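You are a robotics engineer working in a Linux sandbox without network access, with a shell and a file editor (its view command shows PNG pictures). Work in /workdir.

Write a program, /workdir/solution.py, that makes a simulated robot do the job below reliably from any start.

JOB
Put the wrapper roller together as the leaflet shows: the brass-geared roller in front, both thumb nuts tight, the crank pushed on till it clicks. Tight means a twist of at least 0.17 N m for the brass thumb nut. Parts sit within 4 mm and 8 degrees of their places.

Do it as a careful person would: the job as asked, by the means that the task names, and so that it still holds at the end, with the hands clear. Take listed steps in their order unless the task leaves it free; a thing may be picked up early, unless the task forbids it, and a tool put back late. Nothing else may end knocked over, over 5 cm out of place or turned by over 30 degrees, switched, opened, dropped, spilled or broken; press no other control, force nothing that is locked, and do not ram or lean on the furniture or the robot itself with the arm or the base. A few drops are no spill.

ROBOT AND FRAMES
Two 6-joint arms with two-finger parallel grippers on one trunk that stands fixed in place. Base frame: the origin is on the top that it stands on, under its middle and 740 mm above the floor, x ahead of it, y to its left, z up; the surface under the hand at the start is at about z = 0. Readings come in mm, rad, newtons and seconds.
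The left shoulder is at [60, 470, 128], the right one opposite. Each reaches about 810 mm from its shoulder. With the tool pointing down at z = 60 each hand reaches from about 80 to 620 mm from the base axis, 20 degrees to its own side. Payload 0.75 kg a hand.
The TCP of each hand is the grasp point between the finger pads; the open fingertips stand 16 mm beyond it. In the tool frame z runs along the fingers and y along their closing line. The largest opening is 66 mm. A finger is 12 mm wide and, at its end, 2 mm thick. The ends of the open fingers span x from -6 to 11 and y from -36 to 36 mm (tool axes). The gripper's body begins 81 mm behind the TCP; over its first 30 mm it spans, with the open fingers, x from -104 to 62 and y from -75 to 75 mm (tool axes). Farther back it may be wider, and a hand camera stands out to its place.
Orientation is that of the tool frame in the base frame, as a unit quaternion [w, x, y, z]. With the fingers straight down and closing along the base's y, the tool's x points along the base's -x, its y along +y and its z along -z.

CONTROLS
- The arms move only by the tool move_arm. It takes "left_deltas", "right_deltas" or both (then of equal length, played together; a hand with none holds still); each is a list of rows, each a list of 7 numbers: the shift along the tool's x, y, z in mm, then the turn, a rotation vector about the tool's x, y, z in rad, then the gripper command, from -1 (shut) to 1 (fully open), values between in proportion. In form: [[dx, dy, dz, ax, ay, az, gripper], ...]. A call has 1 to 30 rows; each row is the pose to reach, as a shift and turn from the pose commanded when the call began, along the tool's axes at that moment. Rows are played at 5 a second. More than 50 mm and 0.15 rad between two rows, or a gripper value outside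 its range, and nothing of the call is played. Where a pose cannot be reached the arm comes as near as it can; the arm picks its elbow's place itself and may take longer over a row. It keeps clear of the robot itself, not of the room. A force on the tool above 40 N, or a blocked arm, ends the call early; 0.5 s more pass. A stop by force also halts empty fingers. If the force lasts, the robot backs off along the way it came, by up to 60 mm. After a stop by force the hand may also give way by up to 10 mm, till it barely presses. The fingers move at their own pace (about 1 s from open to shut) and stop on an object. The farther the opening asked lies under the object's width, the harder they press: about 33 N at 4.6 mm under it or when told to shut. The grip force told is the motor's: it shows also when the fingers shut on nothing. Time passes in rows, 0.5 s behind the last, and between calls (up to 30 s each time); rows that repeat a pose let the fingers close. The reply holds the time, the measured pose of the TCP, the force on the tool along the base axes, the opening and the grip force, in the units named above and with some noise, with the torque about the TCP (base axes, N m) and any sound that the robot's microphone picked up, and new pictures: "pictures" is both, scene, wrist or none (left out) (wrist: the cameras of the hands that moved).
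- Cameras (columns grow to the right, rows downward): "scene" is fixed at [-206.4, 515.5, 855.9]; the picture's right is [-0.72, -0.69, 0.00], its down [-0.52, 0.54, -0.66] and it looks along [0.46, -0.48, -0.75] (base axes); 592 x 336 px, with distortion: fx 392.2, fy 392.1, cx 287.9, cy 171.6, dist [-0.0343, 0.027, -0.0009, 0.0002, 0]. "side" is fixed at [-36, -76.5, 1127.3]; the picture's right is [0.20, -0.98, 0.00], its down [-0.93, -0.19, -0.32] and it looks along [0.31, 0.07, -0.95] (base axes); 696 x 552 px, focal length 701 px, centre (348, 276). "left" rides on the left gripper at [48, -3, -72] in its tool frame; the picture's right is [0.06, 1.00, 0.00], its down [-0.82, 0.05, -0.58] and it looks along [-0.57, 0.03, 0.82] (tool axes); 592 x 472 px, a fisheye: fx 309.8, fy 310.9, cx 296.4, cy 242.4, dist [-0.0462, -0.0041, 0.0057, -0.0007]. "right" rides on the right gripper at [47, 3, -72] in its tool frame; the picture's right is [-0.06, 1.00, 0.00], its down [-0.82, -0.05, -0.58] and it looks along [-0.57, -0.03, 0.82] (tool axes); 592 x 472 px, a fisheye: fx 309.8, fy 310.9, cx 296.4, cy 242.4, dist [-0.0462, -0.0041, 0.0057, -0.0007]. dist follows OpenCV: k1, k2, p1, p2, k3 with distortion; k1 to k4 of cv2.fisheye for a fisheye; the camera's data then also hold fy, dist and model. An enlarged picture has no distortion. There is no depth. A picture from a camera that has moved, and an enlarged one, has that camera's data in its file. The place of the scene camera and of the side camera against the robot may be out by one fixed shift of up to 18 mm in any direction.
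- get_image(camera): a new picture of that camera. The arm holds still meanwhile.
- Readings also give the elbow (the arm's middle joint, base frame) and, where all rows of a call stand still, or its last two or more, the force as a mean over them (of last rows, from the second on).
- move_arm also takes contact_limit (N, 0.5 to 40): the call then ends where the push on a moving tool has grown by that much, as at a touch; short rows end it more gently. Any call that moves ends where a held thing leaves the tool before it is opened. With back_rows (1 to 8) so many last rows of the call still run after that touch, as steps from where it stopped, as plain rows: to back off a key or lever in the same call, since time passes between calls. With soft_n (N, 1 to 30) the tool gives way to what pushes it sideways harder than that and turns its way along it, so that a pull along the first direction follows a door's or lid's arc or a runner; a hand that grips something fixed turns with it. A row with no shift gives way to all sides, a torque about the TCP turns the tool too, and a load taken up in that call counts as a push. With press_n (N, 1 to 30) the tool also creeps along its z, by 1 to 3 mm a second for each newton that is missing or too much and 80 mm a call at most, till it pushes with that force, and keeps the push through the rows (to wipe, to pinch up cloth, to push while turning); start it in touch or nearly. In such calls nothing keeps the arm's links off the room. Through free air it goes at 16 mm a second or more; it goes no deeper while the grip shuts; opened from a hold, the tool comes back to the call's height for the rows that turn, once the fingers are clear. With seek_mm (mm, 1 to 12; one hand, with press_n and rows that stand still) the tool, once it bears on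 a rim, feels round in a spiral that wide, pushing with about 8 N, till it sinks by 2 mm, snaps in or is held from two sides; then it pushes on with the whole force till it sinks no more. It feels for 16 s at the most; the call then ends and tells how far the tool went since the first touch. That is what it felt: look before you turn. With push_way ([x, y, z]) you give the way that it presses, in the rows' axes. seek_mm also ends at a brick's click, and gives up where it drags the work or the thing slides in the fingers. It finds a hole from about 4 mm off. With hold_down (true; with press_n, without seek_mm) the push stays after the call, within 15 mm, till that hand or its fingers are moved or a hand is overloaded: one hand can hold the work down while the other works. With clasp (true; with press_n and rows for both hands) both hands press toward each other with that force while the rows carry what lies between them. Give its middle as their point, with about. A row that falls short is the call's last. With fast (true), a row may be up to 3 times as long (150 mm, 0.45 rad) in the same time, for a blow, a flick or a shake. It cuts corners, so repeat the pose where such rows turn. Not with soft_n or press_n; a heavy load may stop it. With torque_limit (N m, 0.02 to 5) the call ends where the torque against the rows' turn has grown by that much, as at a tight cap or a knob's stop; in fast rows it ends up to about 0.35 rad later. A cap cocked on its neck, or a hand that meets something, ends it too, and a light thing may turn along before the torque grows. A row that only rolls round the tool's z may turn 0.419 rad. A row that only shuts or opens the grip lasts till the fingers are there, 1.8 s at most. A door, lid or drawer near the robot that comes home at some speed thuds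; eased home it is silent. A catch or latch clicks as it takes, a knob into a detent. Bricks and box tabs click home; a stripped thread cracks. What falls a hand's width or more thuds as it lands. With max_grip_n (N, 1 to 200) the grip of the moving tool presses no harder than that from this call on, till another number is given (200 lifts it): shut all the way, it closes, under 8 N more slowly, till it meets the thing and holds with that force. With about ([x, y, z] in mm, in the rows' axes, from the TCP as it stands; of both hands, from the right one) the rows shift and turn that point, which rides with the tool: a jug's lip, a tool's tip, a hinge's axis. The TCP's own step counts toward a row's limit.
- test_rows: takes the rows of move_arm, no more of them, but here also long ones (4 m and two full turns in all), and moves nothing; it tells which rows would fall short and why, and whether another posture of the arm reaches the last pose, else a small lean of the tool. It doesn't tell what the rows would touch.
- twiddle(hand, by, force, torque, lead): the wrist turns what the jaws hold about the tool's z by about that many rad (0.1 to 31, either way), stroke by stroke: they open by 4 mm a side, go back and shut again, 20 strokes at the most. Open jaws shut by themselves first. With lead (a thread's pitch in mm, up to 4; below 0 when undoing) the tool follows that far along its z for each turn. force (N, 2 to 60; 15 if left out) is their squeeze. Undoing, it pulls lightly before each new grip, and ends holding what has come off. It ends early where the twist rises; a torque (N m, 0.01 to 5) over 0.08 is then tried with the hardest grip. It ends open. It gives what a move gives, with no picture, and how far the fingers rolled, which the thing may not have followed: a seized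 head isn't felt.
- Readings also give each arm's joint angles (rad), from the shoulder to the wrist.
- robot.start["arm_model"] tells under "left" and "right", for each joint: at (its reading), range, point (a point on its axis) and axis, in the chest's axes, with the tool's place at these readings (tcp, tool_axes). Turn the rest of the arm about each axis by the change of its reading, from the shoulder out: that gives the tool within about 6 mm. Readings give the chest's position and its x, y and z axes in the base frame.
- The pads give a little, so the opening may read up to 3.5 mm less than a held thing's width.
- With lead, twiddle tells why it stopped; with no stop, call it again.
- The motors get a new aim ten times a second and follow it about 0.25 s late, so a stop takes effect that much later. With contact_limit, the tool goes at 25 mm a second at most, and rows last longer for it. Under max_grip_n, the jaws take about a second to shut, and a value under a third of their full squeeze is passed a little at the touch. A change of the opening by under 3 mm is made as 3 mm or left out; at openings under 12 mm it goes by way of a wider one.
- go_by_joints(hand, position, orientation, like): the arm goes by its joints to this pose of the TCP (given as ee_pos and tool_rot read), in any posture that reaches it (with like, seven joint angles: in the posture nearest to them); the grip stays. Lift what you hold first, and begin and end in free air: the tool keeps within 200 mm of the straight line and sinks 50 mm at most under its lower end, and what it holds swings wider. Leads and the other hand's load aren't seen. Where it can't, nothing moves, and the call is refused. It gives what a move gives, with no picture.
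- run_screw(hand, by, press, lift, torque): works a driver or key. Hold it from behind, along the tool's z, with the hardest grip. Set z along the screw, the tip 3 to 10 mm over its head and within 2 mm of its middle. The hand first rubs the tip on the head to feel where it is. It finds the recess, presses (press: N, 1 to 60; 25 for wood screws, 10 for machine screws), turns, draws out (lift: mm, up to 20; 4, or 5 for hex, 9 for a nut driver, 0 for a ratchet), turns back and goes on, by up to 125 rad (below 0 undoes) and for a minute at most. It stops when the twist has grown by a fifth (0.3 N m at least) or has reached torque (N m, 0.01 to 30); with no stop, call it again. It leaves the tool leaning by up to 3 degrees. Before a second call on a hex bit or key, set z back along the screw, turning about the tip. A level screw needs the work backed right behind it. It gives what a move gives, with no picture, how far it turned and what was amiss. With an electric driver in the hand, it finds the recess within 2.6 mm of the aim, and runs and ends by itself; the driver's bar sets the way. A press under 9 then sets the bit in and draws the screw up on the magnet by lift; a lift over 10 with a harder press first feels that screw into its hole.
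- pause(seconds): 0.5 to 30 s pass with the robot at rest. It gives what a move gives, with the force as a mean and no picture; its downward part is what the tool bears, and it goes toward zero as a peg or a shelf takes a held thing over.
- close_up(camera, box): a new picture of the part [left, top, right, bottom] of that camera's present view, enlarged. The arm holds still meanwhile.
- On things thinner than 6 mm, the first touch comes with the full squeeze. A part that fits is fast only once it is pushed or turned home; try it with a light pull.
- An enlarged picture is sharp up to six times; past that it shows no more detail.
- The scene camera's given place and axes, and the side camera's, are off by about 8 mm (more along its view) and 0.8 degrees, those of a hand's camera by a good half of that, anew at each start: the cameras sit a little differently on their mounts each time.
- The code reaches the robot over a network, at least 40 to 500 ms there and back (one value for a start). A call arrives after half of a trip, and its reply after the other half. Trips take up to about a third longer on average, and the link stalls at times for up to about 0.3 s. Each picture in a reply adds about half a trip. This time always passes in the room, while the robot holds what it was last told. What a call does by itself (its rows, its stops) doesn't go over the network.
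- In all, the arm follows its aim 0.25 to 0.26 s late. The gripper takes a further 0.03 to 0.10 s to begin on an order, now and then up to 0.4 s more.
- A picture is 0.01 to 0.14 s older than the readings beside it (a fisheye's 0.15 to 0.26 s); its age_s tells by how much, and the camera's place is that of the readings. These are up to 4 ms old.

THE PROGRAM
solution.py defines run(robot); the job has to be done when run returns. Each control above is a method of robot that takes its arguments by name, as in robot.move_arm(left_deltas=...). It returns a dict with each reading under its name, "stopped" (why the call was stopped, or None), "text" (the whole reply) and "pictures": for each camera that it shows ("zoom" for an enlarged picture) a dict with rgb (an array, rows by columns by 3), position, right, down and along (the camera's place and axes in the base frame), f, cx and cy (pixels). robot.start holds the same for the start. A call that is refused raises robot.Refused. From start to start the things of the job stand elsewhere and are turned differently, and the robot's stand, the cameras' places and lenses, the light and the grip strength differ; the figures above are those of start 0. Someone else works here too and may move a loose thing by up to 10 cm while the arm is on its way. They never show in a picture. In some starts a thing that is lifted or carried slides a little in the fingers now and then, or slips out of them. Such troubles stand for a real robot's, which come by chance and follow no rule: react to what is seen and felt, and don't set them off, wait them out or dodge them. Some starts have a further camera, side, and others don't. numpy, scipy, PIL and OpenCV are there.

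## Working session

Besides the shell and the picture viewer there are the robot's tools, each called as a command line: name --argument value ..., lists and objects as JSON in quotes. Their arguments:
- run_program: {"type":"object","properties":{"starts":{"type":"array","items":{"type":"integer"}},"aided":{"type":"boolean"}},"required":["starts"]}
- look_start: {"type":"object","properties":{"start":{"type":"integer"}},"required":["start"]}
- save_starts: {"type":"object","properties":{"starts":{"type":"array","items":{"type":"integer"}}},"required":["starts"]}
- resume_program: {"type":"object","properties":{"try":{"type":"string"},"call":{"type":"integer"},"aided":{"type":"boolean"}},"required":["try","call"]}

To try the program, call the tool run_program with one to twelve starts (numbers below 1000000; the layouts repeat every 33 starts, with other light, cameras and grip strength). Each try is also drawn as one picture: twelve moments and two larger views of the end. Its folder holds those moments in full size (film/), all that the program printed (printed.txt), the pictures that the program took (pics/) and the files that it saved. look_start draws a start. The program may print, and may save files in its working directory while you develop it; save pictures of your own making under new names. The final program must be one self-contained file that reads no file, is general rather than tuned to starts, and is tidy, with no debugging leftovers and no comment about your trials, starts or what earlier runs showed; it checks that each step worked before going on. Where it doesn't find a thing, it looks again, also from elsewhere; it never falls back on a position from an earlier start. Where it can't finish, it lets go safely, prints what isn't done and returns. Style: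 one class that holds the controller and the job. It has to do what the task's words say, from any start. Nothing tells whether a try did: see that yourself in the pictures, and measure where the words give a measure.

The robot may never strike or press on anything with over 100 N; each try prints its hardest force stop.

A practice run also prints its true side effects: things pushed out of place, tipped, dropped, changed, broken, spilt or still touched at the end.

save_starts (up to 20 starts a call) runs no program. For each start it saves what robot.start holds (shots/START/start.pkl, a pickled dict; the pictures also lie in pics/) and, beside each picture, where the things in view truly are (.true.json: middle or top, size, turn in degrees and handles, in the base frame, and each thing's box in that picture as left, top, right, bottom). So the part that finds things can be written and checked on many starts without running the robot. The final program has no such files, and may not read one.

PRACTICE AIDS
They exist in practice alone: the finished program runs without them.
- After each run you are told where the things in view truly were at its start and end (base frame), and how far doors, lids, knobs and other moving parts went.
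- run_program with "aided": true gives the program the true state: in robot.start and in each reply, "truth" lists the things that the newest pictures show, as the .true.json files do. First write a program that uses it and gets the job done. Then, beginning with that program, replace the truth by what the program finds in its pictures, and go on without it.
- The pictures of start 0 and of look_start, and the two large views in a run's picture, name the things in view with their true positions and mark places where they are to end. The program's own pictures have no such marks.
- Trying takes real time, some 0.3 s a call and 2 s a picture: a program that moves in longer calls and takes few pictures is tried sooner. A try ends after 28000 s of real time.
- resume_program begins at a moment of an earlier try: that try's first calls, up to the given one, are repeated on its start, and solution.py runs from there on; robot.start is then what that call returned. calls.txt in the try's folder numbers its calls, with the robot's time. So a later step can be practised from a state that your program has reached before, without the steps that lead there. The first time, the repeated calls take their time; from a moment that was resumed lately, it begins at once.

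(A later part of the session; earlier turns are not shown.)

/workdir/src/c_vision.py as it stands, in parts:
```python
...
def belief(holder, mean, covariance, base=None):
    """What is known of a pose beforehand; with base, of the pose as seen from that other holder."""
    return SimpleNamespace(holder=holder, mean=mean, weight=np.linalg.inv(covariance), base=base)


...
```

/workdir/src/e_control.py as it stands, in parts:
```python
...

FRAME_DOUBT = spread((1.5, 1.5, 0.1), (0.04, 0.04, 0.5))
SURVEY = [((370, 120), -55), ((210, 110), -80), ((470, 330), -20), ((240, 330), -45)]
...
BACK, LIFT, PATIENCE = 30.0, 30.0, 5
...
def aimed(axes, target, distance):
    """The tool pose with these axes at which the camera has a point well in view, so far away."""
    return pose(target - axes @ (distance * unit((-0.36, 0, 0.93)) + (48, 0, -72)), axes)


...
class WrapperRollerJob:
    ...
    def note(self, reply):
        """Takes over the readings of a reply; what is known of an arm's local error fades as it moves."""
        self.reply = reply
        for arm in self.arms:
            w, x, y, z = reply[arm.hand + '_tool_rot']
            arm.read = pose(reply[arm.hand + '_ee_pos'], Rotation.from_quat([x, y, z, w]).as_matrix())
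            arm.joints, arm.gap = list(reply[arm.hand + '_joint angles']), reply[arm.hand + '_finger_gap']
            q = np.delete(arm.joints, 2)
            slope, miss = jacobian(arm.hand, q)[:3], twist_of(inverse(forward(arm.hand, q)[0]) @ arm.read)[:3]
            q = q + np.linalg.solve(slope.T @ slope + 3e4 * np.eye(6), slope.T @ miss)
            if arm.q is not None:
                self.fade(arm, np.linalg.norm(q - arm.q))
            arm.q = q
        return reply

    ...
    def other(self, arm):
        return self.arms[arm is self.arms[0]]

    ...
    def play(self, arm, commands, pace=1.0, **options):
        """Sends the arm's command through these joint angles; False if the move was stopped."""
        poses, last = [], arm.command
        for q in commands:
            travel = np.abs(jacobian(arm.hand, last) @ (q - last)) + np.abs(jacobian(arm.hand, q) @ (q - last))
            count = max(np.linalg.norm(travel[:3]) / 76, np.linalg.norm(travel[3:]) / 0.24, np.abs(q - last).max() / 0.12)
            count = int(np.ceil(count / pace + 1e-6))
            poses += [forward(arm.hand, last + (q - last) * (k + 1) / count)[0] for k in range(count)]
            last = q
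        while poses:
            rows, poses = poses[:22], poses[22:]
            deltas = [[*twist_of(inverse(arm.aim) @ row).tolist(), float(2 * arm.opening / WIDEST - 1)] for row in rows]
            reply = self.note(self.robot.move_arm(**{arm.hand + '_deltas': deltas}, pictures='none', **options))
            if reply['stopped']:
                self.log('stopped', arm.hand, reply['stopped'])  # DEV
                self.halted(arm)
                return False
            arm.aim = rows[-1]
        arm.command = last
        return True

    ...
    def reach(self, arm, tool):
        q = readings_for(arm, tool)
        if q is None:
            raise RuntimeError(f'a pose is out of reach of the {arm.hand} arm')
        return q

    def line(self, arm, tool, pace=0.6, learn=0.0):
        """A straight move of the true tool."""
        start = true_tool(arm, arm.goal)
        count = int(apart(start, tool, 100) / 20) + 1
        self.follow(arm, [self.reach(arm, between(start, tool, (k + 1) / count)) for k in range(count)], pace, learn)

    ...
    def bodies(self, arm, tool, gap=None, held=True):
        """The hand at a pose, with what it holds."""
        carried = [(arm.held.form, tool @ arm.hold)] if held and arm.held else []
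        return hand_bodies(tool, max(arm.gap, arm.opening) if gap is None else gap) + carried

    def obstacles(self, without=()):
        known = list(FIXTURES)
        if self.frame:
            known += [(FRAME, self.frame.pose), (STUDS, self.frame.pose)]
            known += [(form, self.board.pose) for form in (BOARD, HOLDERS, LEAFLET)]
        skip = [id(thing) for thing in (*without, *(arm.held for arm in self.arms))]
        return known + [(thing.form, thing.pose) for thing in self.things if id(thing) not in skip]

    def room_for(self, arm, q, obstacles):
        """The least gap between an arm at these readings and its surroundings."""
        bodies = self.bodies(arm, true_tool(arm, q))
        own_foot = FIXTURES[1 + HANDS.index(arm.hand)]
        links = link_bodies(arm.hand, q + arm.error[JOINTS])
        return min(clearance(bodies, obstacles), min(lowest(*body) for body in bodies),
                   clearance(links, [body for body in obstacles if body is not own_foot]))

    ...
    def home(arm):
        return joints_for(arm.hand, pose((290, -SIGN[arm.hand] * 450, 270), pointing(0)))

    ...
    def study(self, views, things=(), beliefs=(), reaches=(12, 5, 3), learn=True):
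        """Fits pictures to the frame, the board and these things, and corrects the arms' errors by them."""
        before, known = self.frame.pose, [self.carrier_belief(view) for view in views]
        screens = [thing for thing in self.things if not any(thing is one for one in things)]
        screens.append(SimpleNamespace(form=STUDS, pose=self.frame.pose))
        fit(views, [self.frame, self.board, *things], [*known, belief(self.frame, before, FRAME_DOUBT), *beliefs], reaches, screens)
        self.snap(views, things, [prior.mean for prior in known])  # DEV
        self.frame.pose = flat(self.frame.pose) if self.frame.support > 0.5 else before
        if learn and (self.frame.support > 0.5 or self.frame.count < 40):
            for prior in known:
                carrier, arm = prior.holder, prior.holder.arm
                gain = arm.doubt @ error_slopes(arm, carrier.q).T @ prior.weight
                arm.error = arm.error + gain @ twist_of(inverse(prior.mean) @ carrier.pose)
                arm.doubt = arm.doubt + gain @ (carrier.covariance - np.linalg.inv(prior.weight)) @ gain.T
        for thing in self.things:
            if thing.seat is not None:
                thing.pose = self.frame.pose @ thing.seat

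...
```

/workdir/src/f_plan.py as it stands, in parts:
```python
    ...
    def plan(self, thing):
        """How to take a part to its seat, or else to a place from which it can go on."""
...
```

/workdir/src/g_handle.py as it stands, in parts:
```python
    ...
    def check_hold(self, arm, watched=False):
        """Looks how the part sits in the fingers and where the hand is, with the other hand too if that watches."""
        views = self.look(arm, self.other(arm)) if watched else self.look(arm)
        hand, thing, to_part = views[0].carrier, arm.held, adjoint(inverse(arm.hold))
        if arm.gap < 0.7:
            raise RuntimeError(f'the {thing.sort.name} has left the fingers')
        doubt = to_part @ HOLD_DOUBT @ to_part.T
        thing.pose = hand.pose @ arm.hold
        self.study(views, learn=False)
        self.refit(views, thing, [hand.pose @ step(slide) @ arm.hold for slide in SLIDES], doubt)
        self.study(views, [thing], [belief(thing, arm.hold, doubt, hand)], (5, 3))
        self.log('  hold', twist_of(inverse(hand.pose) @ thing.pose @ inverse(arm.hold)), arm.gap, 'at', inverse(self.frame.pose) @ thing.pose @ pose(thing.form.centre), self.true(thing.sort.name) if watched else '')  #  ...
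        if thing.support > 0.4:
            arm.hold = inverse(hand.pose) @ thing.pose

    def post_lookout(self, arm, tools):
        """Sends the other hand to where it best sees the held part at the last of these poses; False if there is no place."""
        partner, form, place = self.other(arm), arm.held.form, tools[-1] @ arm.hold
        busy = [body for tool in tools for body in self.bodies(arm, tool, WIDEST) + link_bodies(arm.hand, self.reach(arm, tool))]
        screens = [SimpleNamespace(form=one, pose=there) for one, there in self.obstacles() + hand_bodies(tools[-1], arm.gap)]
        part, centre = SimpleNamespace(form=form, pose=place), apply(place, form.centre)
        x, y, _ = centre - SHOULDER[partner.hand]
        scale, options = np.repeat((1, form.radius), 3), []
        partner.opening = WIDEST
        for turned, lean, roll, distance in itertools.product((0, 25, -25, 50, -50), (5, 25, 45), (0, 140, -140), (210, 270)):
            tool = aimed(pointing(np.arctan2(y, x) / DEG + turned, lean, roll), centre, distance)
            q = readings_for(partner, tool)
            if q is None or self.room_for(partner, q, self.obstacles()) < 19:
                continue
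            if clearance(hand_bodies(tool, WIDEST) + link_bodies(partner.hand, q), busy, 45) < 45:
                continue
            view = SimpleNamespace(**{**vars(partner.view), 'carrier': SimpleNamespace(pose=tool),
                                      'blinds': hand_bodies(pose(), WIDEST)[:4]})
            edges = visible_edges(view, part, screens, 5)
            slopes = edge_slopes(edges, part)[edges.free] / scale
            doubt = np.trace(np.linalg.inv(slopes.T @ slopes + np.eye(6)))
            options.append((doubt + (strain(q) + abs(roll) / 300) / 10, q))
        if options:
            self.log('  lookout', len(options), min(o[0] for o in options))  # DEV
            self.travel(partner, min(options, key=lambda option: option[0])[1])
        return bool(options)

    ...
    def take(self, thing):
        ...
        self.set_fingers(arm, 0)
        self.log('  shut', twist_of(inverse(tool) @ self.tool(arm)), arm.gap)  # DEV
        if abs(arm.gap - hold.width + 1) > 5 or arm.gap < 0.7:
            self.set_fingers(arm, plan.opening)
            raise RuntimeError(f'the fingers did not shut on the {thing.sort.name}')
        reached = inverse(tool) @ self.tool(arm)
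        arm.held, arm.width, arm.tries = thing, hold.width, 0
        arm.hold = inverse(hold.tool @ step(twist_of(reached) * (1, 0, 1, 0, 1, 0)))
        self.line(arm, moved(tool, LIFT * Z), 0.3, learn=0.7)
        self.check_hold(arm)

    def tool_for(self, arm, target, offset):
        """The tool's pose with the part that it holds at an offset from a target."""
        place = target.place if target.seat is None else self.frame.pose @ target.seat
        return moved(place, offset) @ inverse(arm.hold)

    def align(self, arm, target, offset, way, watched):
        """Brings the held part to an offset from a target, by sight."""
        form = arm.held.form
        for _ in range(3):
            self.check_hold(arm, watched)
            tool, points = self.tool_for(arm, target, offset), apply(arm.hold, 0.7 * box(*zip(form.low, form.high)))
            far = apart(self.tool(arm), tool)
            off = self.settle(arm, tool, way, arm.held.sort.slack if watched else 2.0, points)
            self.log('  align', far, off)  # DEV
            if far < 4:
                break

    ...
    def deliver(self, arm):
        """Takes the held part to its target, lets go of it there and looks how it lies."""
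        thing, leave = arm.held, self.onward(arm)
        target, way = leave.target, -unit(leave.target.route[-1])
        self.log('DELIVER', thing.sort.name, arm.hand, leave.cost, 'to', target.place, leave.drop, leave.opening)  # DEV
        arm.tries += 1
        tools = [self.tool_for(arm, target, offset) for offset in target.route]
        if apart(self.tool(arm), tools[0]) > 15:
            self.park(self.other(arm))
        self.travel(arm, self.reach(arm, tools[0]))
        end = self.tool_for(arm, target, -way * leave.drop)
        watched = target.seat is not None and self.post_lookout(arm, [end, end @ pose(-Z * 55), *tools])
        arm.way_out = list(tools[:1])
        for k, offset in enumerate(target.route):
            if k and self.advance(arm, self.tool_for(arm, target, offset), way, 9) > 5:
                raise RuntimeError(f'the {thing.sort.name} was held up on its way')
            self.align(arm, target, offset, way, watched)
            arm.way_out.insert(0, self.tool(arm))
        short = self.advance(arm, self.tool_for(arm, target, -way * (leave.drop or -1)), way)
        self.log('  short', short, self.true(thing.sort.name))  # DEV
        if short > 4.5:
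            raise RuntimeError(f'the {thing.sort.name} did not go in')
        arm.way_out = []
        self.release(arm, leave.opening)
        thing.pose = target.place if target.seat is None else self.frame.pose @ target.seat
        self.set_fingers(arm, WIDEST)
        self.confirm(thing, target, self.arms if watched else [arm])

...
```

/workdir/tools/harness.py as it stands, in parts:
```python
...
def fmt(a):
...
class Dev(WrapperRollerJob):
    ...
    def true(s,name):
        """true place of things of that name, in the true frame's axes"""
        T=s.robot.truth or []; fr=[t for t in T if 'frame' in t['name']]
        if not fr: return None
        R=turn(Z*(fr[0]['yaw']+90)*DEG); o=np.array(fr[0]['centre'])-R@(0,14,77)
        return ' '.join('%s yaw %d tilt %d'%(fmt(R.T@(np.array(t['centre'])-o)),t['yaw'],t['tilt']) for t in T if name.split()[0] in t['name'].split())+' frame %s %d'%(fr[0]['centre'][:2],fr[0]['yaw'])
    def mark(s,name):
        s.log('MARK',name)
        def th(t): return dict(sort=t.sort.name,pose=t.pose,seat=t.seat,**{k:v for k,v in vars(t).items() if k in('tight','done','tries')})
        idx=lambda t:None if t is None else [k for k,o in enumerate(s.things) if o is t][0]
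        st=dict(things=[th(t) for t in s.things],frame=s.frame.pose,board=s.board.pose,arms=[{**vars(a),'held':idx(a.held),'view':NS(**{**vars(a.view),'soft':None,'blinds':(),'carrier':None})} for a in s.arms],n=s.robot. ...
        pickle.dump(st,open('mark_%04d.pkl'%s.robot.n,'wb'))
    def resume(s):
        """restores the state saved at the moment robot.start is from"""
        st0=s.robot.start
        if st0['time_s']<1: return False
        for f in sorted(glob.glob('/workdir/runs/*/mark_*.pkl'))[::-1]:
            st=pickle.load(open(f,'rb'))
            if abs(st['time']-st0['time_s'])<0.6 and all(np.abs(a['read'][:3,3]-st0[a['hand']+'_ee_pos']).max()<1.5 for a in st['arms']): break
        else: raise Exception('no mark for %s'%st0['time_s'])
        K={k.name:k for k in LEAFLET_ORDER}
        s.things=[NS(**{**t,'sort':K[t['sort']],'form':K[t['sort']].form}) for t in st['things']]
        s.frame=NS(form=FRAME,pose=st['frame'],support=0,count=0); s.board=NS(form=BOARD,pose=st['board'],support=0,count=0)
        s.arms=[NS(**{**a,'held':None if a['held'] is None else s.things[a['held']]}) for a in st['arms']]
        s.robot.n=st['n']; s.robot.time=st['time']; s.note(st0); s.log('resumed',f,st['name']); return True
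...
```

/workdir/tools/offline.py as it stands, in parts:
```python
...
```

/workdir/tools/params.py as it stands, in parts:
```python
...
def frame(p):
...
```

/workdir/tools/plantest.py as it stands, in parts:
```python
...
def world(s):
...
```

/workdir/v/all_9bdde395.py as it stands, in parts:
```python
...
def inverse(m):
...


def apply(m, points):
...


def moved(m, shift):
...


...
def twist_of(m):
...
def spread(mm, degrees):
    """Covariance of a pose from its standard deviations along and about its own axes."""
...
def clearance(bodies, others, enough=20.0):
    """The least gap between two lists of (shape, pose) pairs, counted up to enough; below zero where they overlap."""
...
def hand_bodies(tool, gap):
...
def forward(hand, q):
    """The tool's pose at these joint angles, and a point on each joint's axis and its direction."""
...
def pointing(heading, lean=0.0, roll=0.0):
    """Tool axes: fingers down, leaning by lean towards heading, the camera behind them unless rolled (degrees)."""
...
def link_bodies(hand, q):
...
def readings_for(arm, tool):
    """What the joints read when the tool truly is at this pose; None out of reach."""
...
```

```bash
cd /workdir; cat > tools/lg <<'E'
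#!/bin/bash
# lg RUN [from_call] [to_call] : compact log
awk -v a=${2:-30} -v b=${3:-99999} '($1+0>=a && $1+0<=b) || $1+0==0' /workdir/runs/$1*/log.txt | grep -v -e candidate -e MARK | cut -c1-${W:-190}
E
chmod +x tools/lg; tools/lg 022_start5 | grep -v study | head -70; tools/lg 022_start12 | tail -22
```

```text
  33   61   seen [0.8 2.5 2.1 0.2 -1.1 0.4]
  35   64   at grasp [-0.3 0.2 0.3 -0.0 -0.2 -0.2]
  36   65   shut [-0.2 0.7 1.1 -0.0 -0.2 -0.2] 2.30
  39   68   hold [1.2 -0.2 5.3 -1.3 -3.2 1.1] 2.10 at [-146.6 272.0 45.2 -0.6 -1.8 103.0] 
  39   68 DELIVER pan left 1.66 to [174.5 -99.6 0.0 0.0 0.0 0.2] 0 16
  43   81   hold [0.3 1.4 -2.1 2.7 0.1 -2.0] 2.10 at [-240.4 -94.8 20.9 0.8 2.7 2.0] 
  45   84   align 8.49 1.06
  47   85   hold [1.7 0.3 -2.4 1.3 -0.2 0.2] 2.10 at [-243.5 -98.1 30.9 -0.6 1.3 -0.6] 
  48   87   align 2.97 0.81
  49   88     step 16.80 [-0.45 0.59 -0.94] [-0.60 5.10 0.10]
  50   89     step 12.60 [-0.52 1.70 -1.79] [-0.60 7.10 0.20]
  51   90     step 8.40 [-0.21 -0.02 -0.34] [0.30 -3.30 1.00]
  52   90     step 4.20 [-0.52 -0.35 0.88] [0.10 -1.40 1.50]
  53   91     step 0.00 [-0.44 -0.63 2.95] [-0.20 -1.40 8.60]
  53   91   short 2.95 [-242.00 -105.00 12.00] yaw 90 tilt 2 frame [415.0, 14.0] -90
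  59   98   left at pan 0.95 [-246.4 -102.5 -0.6 -0.0 -0.4 -0.7] [-241.00 -104.00 10.00] yaw 90 tilt 0 frame [415.0, 14.0] -90
  59   98 PLAN pan [173.6 -103.5 -0.6 0.0 -0.4 -0.0] right 1.75 open 26 to [418.8 1.7 18.0 0.0 0.0 0.6] 3 16
  63  109   seen [-0.1 -3.8 0.3 0.2 0.4 -0.1]
  65  112   at grasp [0.9 0.4 0.3 -0.1 0.1 0.2]
  66  113   shut [0.5 1.2 1.0 -0.1 -0.0 -0.1] 2.10
  69  116   hold [-0.4 0.0 1.0 0.5 -0.7 0.2] 2.10 at [-249.1 -107.2 40.2 0.5 -0.4 -0.8] 
  69  116 DELIVER pan right 1.18 to [419.8 1.7 18.0 0.0 0.0 0.7] 3 16
  73  124   hold [-0.5 1.6 -0.0 -0.8 0.3 -0.3] 2.10 at [6.9 -4.9 130.3 -1.0 1.5 0.4] 
  78  132   align 12.13 0.68
  80  133   hold [-0.3 -0.1 -0.3 -0.2 0.3 0.4] 2.10 at [-1.2 1.7 140.5 0.1 0.5 -0.3] 
  81  135   align 2.57 0.92
  82  135     step 91.67 [-0.50 0.44 1.43] [9.70 15.10 0.80]
  83  136     step 83.34 [-0.14 0.54 8.82] [7.90 12.50 5.10]
  83  136 TROUBLE the pan was held up on its way
  85  139 DELIVER pan right 0.92 to [413.0 2.2 18.0 0.0 0.0 0.3] 3 16
  88  142   hold [0.5 0.1 0.3 1.4 -0.4 -0.3] 2.10 at [-0.3 -0.9 141.7 0.5 -1.7 0.2] 
  90  145   align 1.97 0.63
  91  146     step 91.69 [-0.22 1.26 1.77] [9.40 14.30 3.70]
  92  147     step 83.35 [0.27 1.72 7.86] [8.00 11.40 5.70]
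  92  147 TROUBLE the pan was held up on its way
  94  149 DELIVER pan right 1.01 to [413.0 2.4 18.0 0.0 0.0 0.3] 3 16
  97  152   hold [-0.4 -0.0 -0.2 -1.2 -2.2 0.2] 2.10 at [-0.5 -1.5 134.5 2.1 1.9 -0.4] 
  99  155   align 4.02 1.79
 101  156   hold [0.0 -0.0 0.0 -0.1 0.0 -0.1] 2.10 at [0.8 -0.4 137.5 0.0 0.4 0.1] 
 102  158   align 2.11 1.52
 103  159     step 91.67 [0.35 -1.05 0.89] [7.80 12.40 1.10]
 104  160     step 83.34 [0.21 -1.33 8.67] [8.20 11.70 5.30]
 104  160 TROUBLE the pan was held up on its way
 106  163 DELIVER pan right 1.39 to [413.1 3.1 18.0 0.0 0.0 0.3] 3 16
 109  165   hold [0.0 0.0 0.1 0.1 -0.5 -0.0] 2.10 at [-1.5 -0.8 139.6 -0.2 -0.1 -0.1] 
 110  167   align 1.71 0.69
 111  168     step 91.67 [0.09 0.48 2.51] [8.80 15.10 1.80]
 112  168     step 83.34 [0.41 0.72 8.58] [8.50 14.00 4.80]
 112  168 TROUBLE the pan was held up on its way
 114  171 DELIVER pan right 1.36 to [174.5 -99.6 0.0 0.0 0.0 0.2] 0 16
 118  183   hold [0.3 -1.5 0.3 0.7 -0.3 0.1] 2.10 at [-237.7 -97.6 34.7 0.8 -0.6 -0.2] 
 120  186   align 5.84 1.47
 122  188   hold [-0.1 -0.2 0.4 0.1 -0.2 -0.5] 2.10 at [-238.0 -98.8 29.0 0.4 0.2 0.6] 
 123  189   align 1.75 0.61
 124  190     step 16.81 [-0.50 0.50 0.02] [-0.20 2.20 2.70]
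 125  191     step 12.60 [-0.36 0.27 -0.06] [0.50 1.40 2.50]
 126  192     step 8.40 [-0.29 0.15 0.09] [-1.10 2.00 1.10]
 127  192     step 4.20 [0.10 0.60 -0.05] [-1.00 1.20 1.50]
 128  194     step 0.00 [0.17 0.69 0.38] [-0.30 1.10 1.60]
 128  194   short 0.38 [-241.00 -98.00 11.00] yaw 90 tilt 1 frame [415.0, 14.0] -90
 133  199   left at pan 0.97 [-244.5 -99.7 -0.6 0.3 0.3 -0.7] [-241.00 -98.00 10.00] yaw 90 tilt 0 frame [415.0, 14.0] -90
 133  199 PLAN pan [173.3 -100.6 -0.6 0.3 0.3 0.0] right 1.63 open 26 to [416.4 2.2 18.0 0.0 0.0 0.7] 3 16
 136  203   seen [-0.2 -0.7 0.7 0.0 0.4 0.2]
 138  206   at grasp [0.6 0.7 -0.2 0.1 0.1 -0.3]
 139  207   shut [0.5 1.2 0.2 0.1 -0.1 -0.2] 2.10
 142  210   hold [-0.2 0.0 1.5 0.3 -0.4 0.3] 2.10 at [-246.7 -102.0 40.2 0.3 0.4 -0.5] 
 142  210 DELIVER pan right 0.95 to [418.0 2.5 18.0 0.0 0.0 0.8] 3 16
 146  219   hold [-0.5 1.4 -0.2 -0.8 -0.4 -0.1] 2.10 at [4.8 -4.3 131.0 -0.5 1.2 0.1] 
 148  222   align 10.22 1.10
 150  223   hold [0.1 -0.0 -0.5 -0.5 0.3 0.1] 2.10 at [0.5 2.5 139.8 -0.0 0.6 -0.2] 
  40   71   study l40 [-0.1 -0.1 0.1 0.0 -0.1 0.0] f:0.75/9 b:0.87/26 pan:0.95/102
  40   71   hold [-0.2 0.3 1.1 -3.4 0.4 0.1] 2.30 at [-100.7 360.5 49.6 -3.7 4.4 92.0] 
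  40   71 DELIVER pan left 0.47 to [418.6 -1.2 18.0 0.0 0.0 0.9] 3 16
  44   90   lookout 2 4.03
  45   90 7 if arm.held else 1.0, learn=0.5)
    ~~~~~~~~~~~^^^^^^^^^^^^^^^^^^^^^^^^^^^^^^^^^^^^^^^^^^^^^^^^^^^^^
  File "/workdir/v/all_9bdde395.py", line 954, in follow
    if not self.play(arm, commands, pace):
           ~~~~~~~~~^^^^^^^^^^^^^^^^^^^^^
  File "/workdir/v/all_9bdde395.py", line 936, in play
    reply = self.note(self.robot.move_arm(**{arm.hand + '_deltas': deltas}, pictures='none', **options))
                      ~~~~~~~~~~~~~~~~~~~^^^^^^^^^^^^^^^^^^^^^^^^^^^^^^^^^^^^^^^^^^^^^^^^^^^^^^^^^^^^^^
  File "/workdir/tools/harness.py", line 17, in call
    s.n+=1; r=f(**kw); s.time=r.get('time_s',s.time); s.last=r
              ~^^^^^^
           ~~~~~~~~~~~~^^
Refused: row 2 steps farther than a row can; nothing moved
```

```bash
cd /workdir; cat > /tmp/t11.py <<'E'
import sys; sys.path.insert(0,'/workdir/tools')
from plantest import *
from collections import Counter
j=world(12); 
for a in j.arms: a.gap=66; a.q=j.home(a)
th=[t for t in j.things if t.sort is PAN][0]; p=j.plan(th); arm=p.arm; arm.held=th; arm.hold=inverse(p.hold.tool); arm.gap=2; partner=j.other(arm)
target=p.leave.target; tools=[j.tool_for(arm,target,o) for o in [0*Z,*target.route]]
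busy=[b for tool in tools for b in j.bodies(arm,tool,WIDEST)+link_bodies(arm.hand,j.reach(arm,tool))]
centre=apply(tools[-1]@arm.hold,th.form.centre); x,y,_=centre-SHOULDER[partner.hand]; c=Counter()
for turned,lean,roll,distance in itertools.product((0,25,-25,50,-50),(5,25,45,65),(0,140,-140),(210,270,330)):
    tool=aimed(pointing(np.arctan2(y,x)/DEG+turned,lean,roll),centre,distance); q=readings_for(partner,tool)
    if q is None: c['reach']+=1; continue
    r=j.room_for(partner,q,j.obstacles())
    if r<19: c['room']+=1; continue
    cl=clearance(hand_bodies(tool,WIDEST)+link_bodies(partner.hand,q),busy,45)
    if cl<45: c['busy']+=1; continue
    print((turned,lean,roll,distance),end='')
print(c)
E
python3 /tmp/t11.py
```

```text
(0, 45, 0, 330)(25, 25, 0, 330)(25, 45, 0, 330)(25, 45, -140, 330)(25, 65, 140, 330)(25, 65, -140, 330)(-25, 45, 0, 330)(-25, 65, 0, 270)(-25, 65, 0, 330)(-25, 65, 140, 330)(-25, 65, -140, 330)(50, 25, 0, 330)(50, 45, 0, 330)(50, 45, 140, 330)(50, 45, -140, 330)(50, 65, 140, 330)Counter({'busy': 65, 'reach': 57, 'room': 42})
```

```bash
cd /workdir; python3 - <<'E'
p='src/e_control.py'; s=open(p).read()
old=s[s.index("            travel = np.abs(jacobian"):s.index("            last = q\n")]
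new='''            count = int(np.abs(q - last).max() / (0.12 * pace)) + 1
            while True:
                rows = [forward(arm.hand, last + (q - last) * k / count)[0] for k in range(count + 1)]
                steps = np.array([twist_of(inverse(a) @ b) for a, b in zip(rows, rows[1:])]).reshape(-1, 2, 3)
                if np.all(np.linalg.norm(steps, axis=2) < np.array([40, 0.125]) * pace):
                    break
                count += 1
            poses += rows[1:]
'''
s=s.replace(old,new)
s=s.replace("belief(self.frame, before, FRAME_DOUBT), *beliefs]","belief(self.frame, before, self.frame.covariance + FRAME_CREEP), *beliefs]")
s=s.replace("        fit(views, [self.frame, self.board, *things], [*known, belief(self.frame, before, self.frame.covariance + FRAME_CREEP), *beliefs], reaches, screens)",
"        standing = belief(self.frame, before, self.frame.covariance + FRAME_CREEP)\n        fit(views, [self.frame, self.board, *things], [*known, standing, *beliefs], reaches, screens)")
s=s.replace("FRAME_DOUBT = spread((1.5, 1.5, 0.1), (0.04, 0.04, 0.5))","FRAME_DOUBT, FRAME_CREEP = spread((1.5, 1.5, 0.1), (0.04, 0.04, 0.6)), spread((0.15, 0.15, 0.01), (0.01, 0.01, 0.05))")
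open(p,'w').write(s)
p='src/g_handle.py'; s=open(p).read()
s=s.replace("(5, 25, 45), (0, 140, -140), (210, 270))","(25, 45, 65), (0, 140, -140), (260, 320, 380))")
s=s.replace("""        self.line(arm, moved(tool, LIFT * Z), 0.3, learn=0.7)
        self.check_hold(arm)
""","""        self.line(arm, moved(tool, LIFT * Z), 0.3, learn=0.7)
        self.check_grip(arm)

    @staticmethod
    def check_grip(arm):
        if arm.gap < 0.7:
            raise RuntimeError(f'the {arm.held.sort.name} has left the fingers')
""")
s=s.replace("""        if arm.gap < 0.7:
            raise RuntimeError(f'the {thing.sort.name} has left the fingers')
        doubt""","""        self.check_grip(arm)
        doubt""")
s=s.replace("watched = target.seat is not None and self.post_lookout","watched = self.post_lookout")
s=s.replace("arm.held.sort.slack if watched else 2.0","2.0 if target.seat is None else arm.held.sort.slack")
s=s.replace("""        arm.way_out = []
        self.release""","""        arm.way_out = []
        self.frame.covariance = self.frame.covariance + FRAME_DOUBT * (target.seat is not None)
        self.release""")
s=s.replace('''        for arm in self.arms:
            if arm.held and arm.gap < 0.7:''','''        self.frame.covariance = self.frame.covariance + FRAME_DOUBT
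        for arm in self.arms:
            if arm.held and arm.gap < 0.7:''')
open(p,'w').write(s)
p='tools/harness.py'; s=open(p).read()
s=s.replace("frame=s.frame.pose,","frame=s.frame.pose,fcov=s.frame.covariance,").replace("pose=st['frame'],support=0","pose=st['frame'],covariance=st['fcov'],support=0")
s=s.replace("'%s yaw %d tilt %d'%(fmt(R.T@(np.array(t['centre'])-o))","'T%s yaw %d tilt %d'%(np.round(R.T@(np.array(t['centre'])-o)).astype(int).tolist()")
open(p,'w').write(s)
E
```

```text
(no output)
```

run_program --starts '[5,12]' --aided true

```text
start 5: the program ran to its end; ended at 454 s after 301 calls; force stops 0; side effects: none; picture: runs/023_start5/film.png
truly, at the start (base frame, mm): steel flour pan middle [274.0, 270.0, 18.0], turned -166.0 degrees; white wiper bar middle [515.0, -290.0, 23.0], turned -90.0 degrees; drive roller middle [490.0, 281.0, 25.0], turned 0.0 degrees; blue bearing block middle [280.0, 145.0, 23.0], turned 0.0 degrees; white wiper bar middle [470.0, -290.0, 23.0], turned -90.0 degrees; idler roller middle [420.0, 292.0, 25.0], turned 0.0 degrees; blue bearing block middle [225.0, 52.0, 19.0], turned 55.0 degrees; yellow hopper middle [204.0, -325.0, 26.0], turned -55.0 degrees; grey gear guard middle [375.0, -195.0, 58.0], turned -90.0 degrees; brass thumb nut middle [294.0, -44.0, 17.0], turned 3.0 degrees; brass thumb nut middle [275.0, -155.0, 17.0], turned -90.0 degrees; crank middle [400.0, -317.0, 19.0], turned 0.0 degrees; red roller frame middle [415.0, 14.0, 77.0], turned -90.0 degrees; green drying board middle [385.0, 0.0, 11.0], turned -90.0 degrees; wrapper roller leaflet middle [637.0, 0.0, 133.0], turned -90.0 degrees
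truly, at the end (base frame, mm): steel flour pan middle [415.0, -1.0, 31.0], turned -90.0 degrees; white wiper bar middle [377.0, -1.0, 105.0], turned -90.0 degrees; drive roller middle [399.0, -5.0, 98.0], turned 0.0 degrees; blue bearing block middle [415.0, -89.0, 119.0], turned -90.0 degrees; white wiper bar middle [453.0, -2.0, 105.0], turned -90.0 degrees; idler roller middle [431.0, 5.0, 98.0], turned 180.0 degrees; blue bearing block middle [415.0, 90.0, 119.0], turned 90.0 degrees; yellow hopper middle [204.0, -325.0, 26.0], turned -55.0 degrees; grey gear guard middle [375.0, -195.0, 58.0], turned -90.0 degrees; brass thumb nut middle [294.0, -44.0, 17.0], turned 3.0 degrees; brass thumb nut middle [275.0, -155.0, 17.0], turned -90.0 degrees; crank middle [400.0, -317.0, 19.0], turned 0.0 degrees; red roller frame middle [415.0, 14.0, 77.0], turned -90.0 degrees; green drying board middle [385.0, 0.0, 11.0], turned -90.0 degrees; wrapper roller leaflet middle [637.0, 0.0, 133.0], turned -90.0 degrees
calls 301 pics 57 real 425 cpu 36

start 12: the program ran to its end; ended at 537 s after 344 calls; force stops 0; side effects: none; picture: runs/023_start12/film.png
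truly, at the start (base frame, mm): steel flour pan middle [307.0, 354.0, 18.0], turned -176.0 degrees; white wiper bar middle [515.0, -290.0, 23.0], turned -90.0 degrees; drive roller middle [490.0, 281.0, 25.0], turned 0.0 degrees; blue bearing block middle [151.0, -46.0, 15.0], turned -75.0 degrees; white wiper bar middle [470.0, -290.0, 23.0], turned -90.0 degrees; idler roller middle [420.0, 292.0, 25.0], turned 0.0 degrees; blue bearing block middle [274.0, 184.0, 23.0], turned 175.0 degrees; yellow hopper middle [199.0, -313.0, 26.0], turned 47.0 degrees; grey gear guard middle [375.0, -195.0, 58.0], turned -90.0 degrees; brass thumb nut middle [275.0, -85.0, 17.0], turned -90.0 degrees; brass thumb nut middle [295.0, -172.0, 17.0], turned 2.0 degrees; crank middle [400.0, -317.0, 19.0], turned 0.0 degrees; red roller frame middle [415.0, 14.0, 77.0], turned -90.0 degrees; green drying board middle [385.0, 0.0, 11.0], turned -90.0 degrees; wrapper roller leaflet middle [644.0, 4.0, 133.0], turned -90.0 degrees
truly, at the end (base frame, mm): steel flour pan middle [416.0, 0.0, 31.0], turned 90.0 degrees; white wiper bar middle [453.0, 0.0, 105.0], turned -90.0 degrees; drive roller middle [399.0, -4.0, 98.0], turned 0.0 degrees; blue bearing block middle [415.0, -90.0, 119.0], turned 90.0 degrees; white wiper bar middle [378.0, -2.0, 105.0], turned 90.0 degrees; idler roller middle [431.0, 7.0, 98.0], turned -180.0 degrees; blue bearing block middle [415.0, 91.0, 119.0], turned -90.0 degrees; yellow hopper middle [199.0, -313.0, 26.0], turned 47.0 degrees; grey gear guard middle [375.0, -195.0, 58.0], turned -90.0 degrees; brass thumb nut middle [275.0, -85.0, 17.0], turned -90.0 degrees; brass thumb nut middle [295.0, -172.0, 17.0], turned 2.0 degrees; crank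 middle [400.0, -317.0, 19.0], turned 0.0 degrees; red roller frame middle [415.0, 14.0, 77.0], turned -90.0 degrees; green drying board middle [385.0, 0.0, 11.0], turned -90.0 degrees; wrapper roller leaflet middle [644.0, 4.0, 133.0], turned -90.0 degrees
calls 344 pics 64 real 522 cpu 43
```

```bash
cd /workdir; W=150 tools/lg 023_start5 | grep -v -e study -e step -e "at grasp" -e lookout| head -90;  tools/lg 023_start12 | grep -e TROUBLE -e "left at" -e short -e PLAN | cut -c1-170
```

```text
  33   59   seen [1.3 2.2 1.0 -0.1 -0.4 -0.0]
  36   63   shut [0.6 -0.8 0.7 0.1 0.2 0.0] 2.10
  37   64 DELIVER pan left 0.94 to [416.1 1.2 18.0 -0.0 -0.0 -179.9] 3 16
  44   81   hold [0.9 0.6 1.8 0.2 -0.5 0.3] 2.10 at [4.3 -1.6 124.4 1.6 -1.8 180.0] T[3, -1, 127] yaw -90 tilt 1 frame [415.0, 14.0] -90
  46   85   align 14.86 1.20
  49   86   hold [-0.3 0.0 -0.2 -0.0 0.0 0.0] 2.10 at [1.1 -0.4 139.2 0.2 -0.2 -180.0] T[0, 0, 141] yaw -90 tilt 1 frame [415.0, 14.0] -90
  50   88   align 1.35 0.49
  65   99   hold [-1.2 0.4 2.2 0.7 -0.8 -0.1] 2.10 at [-1.0 -0.7 41.9 -2.2 -0.5 180.0] T[-1, -1, 43] yaw -90 tilt 1 frame [415.0, 14.0] -90
  67  103   align 2.21 0.49
  69  104   short 0.60 T[0, 0, 33] yaw -90 tilt 1 frame [415.0, 14.0] -90
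  75  110   left at pan 0.94 [0.0 -0.2 18.9 -0.3 0.2 -179.5] T[0, -1, 31] yaw -90 tilt 0 frame [415.0, 14.0] -90
  75  110 PLAN bar [472.9 -289.6 20.1 0.7 -3.5 0.4] right 0.80 open 32 to [453.1 0.4 103.0 0.0 0.0 0.1] 0 22
  81  128   seen [0.3 0.8 4.3 -0.1 0.0 -0.2]
  85  133   shut [-0.1 -0.7 0.9 0.0 0.2 -0.1] 6.90
  86  135 DELIVER bar right 0.06 to [453.1 0.4 103.0 0.0 0.0 0.1] 0 22
  91  144   hold [-2.0 0.1 4.0 -0.0 -1.8 -0.1] 6.90 at [38.4 0.0 131.7 -1.6 0.7 -0.4] T[100, -290, 23] yaw -90 tilt 0 T[38, 0, 133] yaw -90 tilt 1 fra
  94  149   align 11.16 0.84
  97  150   hold [0.2 -0.0 -0.1 0.1 0.1 0.1] 6.90 at [36.2 -1.3 139.5 -0.1 0.5 0.2] T[100, -290, 23] yaw -90 tilt 0 T[36, -1, 141] yaw -90 tilt 0 fram
  98  152   align 3.85 0.41
 107  160   short 2.51 T[100, -290, 23] yaw -90 tilt 0 T[38, -1, 106] yaw -90 tilt 0 frame [415.0, 14.0] -90
 114  167   left at bar 0.88 [37.7 -1.7 103.2 -0.1 0.3 0.0] T[100, -290, 23] yaw -90 tilt 0 T[38, -2, 105] yaw -90 tilt 0 frame [415.0, 14.0] -90
 114  167 PLAN bar [517.1 -288.6 21.7 0.7 -1.7 0.5] right 0.88 open 32 to [377.8 0.3 103.0 0.0 0.0 0.2] 0 22
 118  175   seen [0.3 -0.1 2.5 0.1 0.3 -0.3]
 122  180   shut [0.7 0.2 0.9 -0.0 0.0 -0.2] 6.90
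 123  182 DELIVER bar right 0.50 to [377.8 0.3 103.0 0.0 0.0 0.2] 0 22
 128  192   hold [-1.1 -0.1 3.0 -0.1 -1.7 0.1] 6.90 at [-39.3 0.9 136.4 -1.4 -0.1 -0.5] T[-40, 1, 138] yaw -91 tilt 1 T[38, -2, 105] yaw -90 tilt 0 fr
 130  195   align 7.05 0.35
 133  196   hold [-0.1 0.0 -0.2 0.1 0.5 0.0] 6.90 at [-38.3 -1.1 143.9 0.5 -0.2 0.1] T[-39, -1, 145] yaw -90 tilt 1 T[38, -2, 105] yaw -90 tilt 0 fram
 137  203   align 0.96 0.65
 146  210   short 1.75 T[-38, -2, 105] yaw -90 tilt 0 T[38, -2, 105] yaw -90 tilt 0 frame [415.0, 14.0] -90
 152  217   left at bar 0.88 [-37.8 -1.4 103.1 -0.5 -0.4 -0.1] T[-38, -1, 105] yaw -90 tilt 0 T[38, -2, 105] yaw -90 tilt 0 frame [415.0, 14.0] -90
 152  217 PLAN idler [418.3 287.7 24.6 0.3 -0.1 -0.4] left 1.80 open 54 to [431.2 1.0 96.0 0.1 -30.0 0.2] 21 44
 157  230   seen [-0.1 1.9 -1.2 0.1 0.0 -0.1]
 162  238   shut [-0.4 -0.2 1.2 0.1 -0.3 -0.0] 29.20
 163  240 DELIVER idler left 1.99 to [431.2 1.0 96.0 0.1 -30.0 0.2] 21 44
 168  251   hold [2.5 0.0 0.5 0.4 -0.1 0.0] 29.20 at [15.4 0.5 134.8 0.1 -30.7 -0.2] T[15, 0, 136] yaw 0 tilt 90 frame [415.0, 14.0] -90
 170  255   align 6.42 0.97
 173  256   hold [-0.0 0.0 0.0 0.2 -0.0 -0.0] 29.20 at [15.2 6.5 135.0 0.1 -30.1 -0.2] T[15, 6, 136] yaw 0 tilt 90 frame [415.0, 14.0] -90
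 178  264   align 1.10 0.85
 182  268   short 2.59 T[16, 6, 121] yaw 0 tilt 90 frame [415.0, 14.0] -90
 189  274   left at idler 0.90 [16.3 -1.6 96.2 0.3 -31.2 0.1] T[16, 5, 98] yaw 180 tilt 90 frame [415.0, 14.0] -90
 189  274 PLAN drive roller [489.0 287.8 25.3 0.8 -0.2 0.4] left 3.33 open 54 to [400.3 1.2 96.0 -0.0 15.0 0.1] 27 44
 193  288   seen [0.2 -0.3 -0.2 -0.0 0.1 -0.1]
 197  294   shut [0.5 0.1 0.7 -0.0 0.3 0.1] 29.40
 198  296 DELIVER drive roller left 2.48 to [400.3 1.2 96.0 -0.0 15.0 0.1] 27 44
 203  306   hold [0.4 0.2 0.1 0.5 0.2 0.2] 29.40 at [-16.0 -5.5 131.7 -0.6 15.0 -0.1] T[-16, -6, 132] yaw -171 tilt 89 frame [415.0, 14.0] -90
 206  310   align 4.72 0.78
 209  312   hold [-0.2 0.2 -0.0 0.8 0.0 0.4] 29.40 at [-15.6 -4.4 135.9 -0.5 14.2 -0.2] T[-16, -5, 137] yaw -173 tilt 89 frame [415.0, 14.0] -90
 215  321   align 0.71 0.71
 218  323   short 2.73 T[-16, -5, 126] yaw -176 tilt 90 frame [415.0, 14.0] -90
 225  330   left at drive roller 0.84 [-15.9 -0.6 97.1 0.2 12.9 -0.1] T[-16, -5, 98] yaw 0 tilt 90 frame [415.0, 14.0] -90
 225  330 PLAN block [228.2 50.1 2.7 -18.7 6.9 143.8] left 0.12 open 44 to [414.8 91.3 101.8 -0.0 -0.0 -179.6] 0 34
 231  346   seen [0.2 -0.6 0.5 -1.1 -0.8 0.1]
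 235  352   shut [0.0 0.3 0.0 0.2 0.2 0.0] 18.90
 236  353 DELIVER block left 0.06 to [415.3 91.7 101.8 -0.0 -0.0 -179.7] 0 34
 241  364   hold [-0.4 0.2 7.4 1.1 -0.7 0.0] 18.90 at [0.9 89.7 133.3 -1.0 3.1 -179.6] T[-135, 145, 23] yaw 0 tilt 0 T[1, 90, 134] yaw 90 tilt 1 frame
 243  368   align 14.20 0.29
 246  369   hold [0.0 -0.1 -0.0 -0.1 -0.0 0.0] 18.90 at [-0.5 90.1 147.4 -0.0 -0.5 -179.8] T[-135, 145, 23] yaw 0 tilt 0 T[-1, 90, 149] yaw 90 tilt 2 
 251  376   align 0.63 0.68
 258  382   short 2.27 T[-135, 145, 23] yaw 0 tilt 0 T[0, 90, 119] yaw 90 tilt 1 frame [415.0, 14.0] -90
 264  388   left at block 0.98 [0.6 90.3 102.6 0.0 -0.7 179.9] T[-135, 145, 23] yaw 0 tilt 0 T[0, 90, 119] yaw 90 tilt 0 frame [415.0, 14.0] -90
 264  388 PLAN block [280.0 146.7 7.6 -0.9 -0.7 90.2] right 1.26 open 44 to [415.8 -87.9 101.8 0.0 0.0 0.3] 0 34
 270  403   seen [-0.6 0.9 0.2 0.0 0.2 -0.0]
 274  408   shut [0.1 1.3 0.3 -0.3 -0.1 -0.2] 18.90
 275  410 DELIVER block right 0.51 to [415.8 -88.0 101.8 0.0 0.0 0.2] 0 34
 283  435   hold [-1.0 0.2 1.1 1.4 0.5 0.3] 18.90 at [0.3 -87.2 150.1 1.4 -0.6 0.3] T[0, -87, 150] yaw -90 tilt 3 T[0, 90, 119] yaw 90 tilt 0 frame [4
 287  442   align 3.67 0.47
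 294  447   short 2.94 T[0, -89, 119] yaw -90 tilt 0 T[0, 90, 119] yaw 90 tilt 0 frame [415.0, 14.0] -90
 301  454   left at block 0.97 [0.7 -89.5 103.9 -1.3 -0.1 -0.2] T[0, -89, 119] yaw -90 tilt 0 T[0, 90, 119] yaw 90 tilt 0 frame [415.0, 14.0] -90
  72  120   short 1.02 T[1, 0, 33] yaw 90 tilt 2 frame [415.0, 14.0] -90
  78  126   left at pan 0.96 [0.1 -0.1 19.6 -0.6 0.9 0.3] T[1, 0, 31] yaw 90 tilt 0 frame [415.0, 14.0] -90
  78  126 PLAN bar [517.4 -289.6 21.8 0.3 -1.9 -0.0] right 0.79 open 32 to [455.8 -0.6 103.0 0.0 0.0 -0.4] 0 22
 109  175   short 3.36 T[38, 0, 107] yaw -90 tilt 2 T[55, -290, 23] yaw -90 tilt 0 frame [415.0, 14.0] -90
 116  182   left at bar 0.81 [37.6 -0.4 103.1 -0.2 1.0 -0.1] T[38, 0, 105] yaw -90 tilt 0 T[55, -290, 23] yaw -90 tilt 0 frame [415.0, 14.0] -90
 116  182 PLAN bar [473.3 -289.2 20.7 0.4 -4.1 -0.1] right 0.88 open 32 to [380.3 0.3 103.0 0.0 0.0 179.7] 0 22
 140  228   short 41.34 T[38, 0, 105] yaw -90 tilt 0 T[-38, -3, 142] yaw 90 tilt 3 frame [415.0, 14.0] -90
 140  228 TROUBLE the bar did not go in
 153  240   short 23.63 T[38, 0, 105] yaw -90 tilt 0 T[-38, -1, 126] yaw 90 tilt 3 frame [415.0, 14.0] -90
 153  240 TROUBLE the bar did not go in
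 171  258   short 3.84 T[38, 0, 105] yaw -90 tilt 0 T[-38, -2, 106] yaw 90 tilt 2 frame [415.0, 14.0] -90
 178  265   left at bar 0.93 [-37.7 -1.9 103.5 -1.8 0.5 180.0] T[38, 0, 105] yaw -90 tilt 0 T[-38, -2, 105] yaw 90 tilt 0 frame [415.0, 14.0] -90
 178  265 PLAN idler [423.0 288.1 24.7 0.1 -0.2 -0.8] left 1.89 open 54 to [433.2 1.4 96.0 -0.0 -30.0 -0.0] 21 44
 183  279 TROUBLE the idler is not where it was
 190  291 PLAN idler [418.4 257.5 25.1 -0.0 -0.1 -0.5] left 1.89 open 54 to [433.3 -0.3 96.0 -0.0 -30.0 -0.1] 21 44
 216  331   short 4.54 T[17, 8, 126] yaw 0 tilt 90 frame [415.0, 14.0] -90
 216  331 TROUBLE the idler did not go in
 228  345   short 0.53 T[15, 7, 124] yaw 0 tilt 90 frame [415.0, 14.0] -90
 234  350   left at idler 0.92 [16.0 0.9 95.8 0.3 -31.4 0.1] T[16, 7, 98] yaw -180 tilt 90 frame [415.0, 14.0] -90
 234  350 PLAN drive roller [494.1 287.6 25.1 0.7 -0.2 0.2] left 3.24 open 54 to [402.8 1.6 96.0 0.0 15.0 -0.2] 27 44
 256  398   short 2.87 T[-15, -5, 123] yaw -175 tilt 89 frame [415.0, 14.0] -90
 263  404   left at drive roller 0.88 [-17.0 -1.2 97.0 0.3 18.0 -0.0] T[-16, -4, 98] yaw 0 tilt 90 frame [415.0, 14.0] -90
 263  404 PLAN block [277.2 187.0 8.0 -0.0 0.1 85.1] left 0.04 open 44 to [419.4 91.5 101.8 0.0 0.0 179.8] 0 34
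 304  476   short 2.67 T[-264, -46, 15] yaw -75 tilt 0 T[0, 90, 119] yaw -90 tilt 1 frame [415.0, 14.0] -90
 311  483   left at block 0.98 [0.7 90.5 102.9 0.0 0.3 -179.8] T[-264, -46, 15] yaw -75 tilt 0 T[0, 91, 119] yaw -90 tilt 0 frame [415.0, 14.0] -90
 311  483 PLAN block [153.6 -43.4 -2.0 0.3 0.4 14.7] right 0.67 open 44 to [418.2 -87.4 101.8 -0.0 -0.0 -179.9] 0 34
 338  531   short 2.04 T[0, -90, 119] yaw 90 tilt 1 T[0, 91, 119] yaw -90 tilt 0 frame [415.0, 14.0] -90
 344  537   left at block 0.97 [-0.3 -89.3 103.1 0.9 -0.5 180.0] T[0, -90, 119] yaw 90 tilt 0 T[0, 91, 119] yaw -90 tilt 0 frame [415.0, 14.0] -90
```

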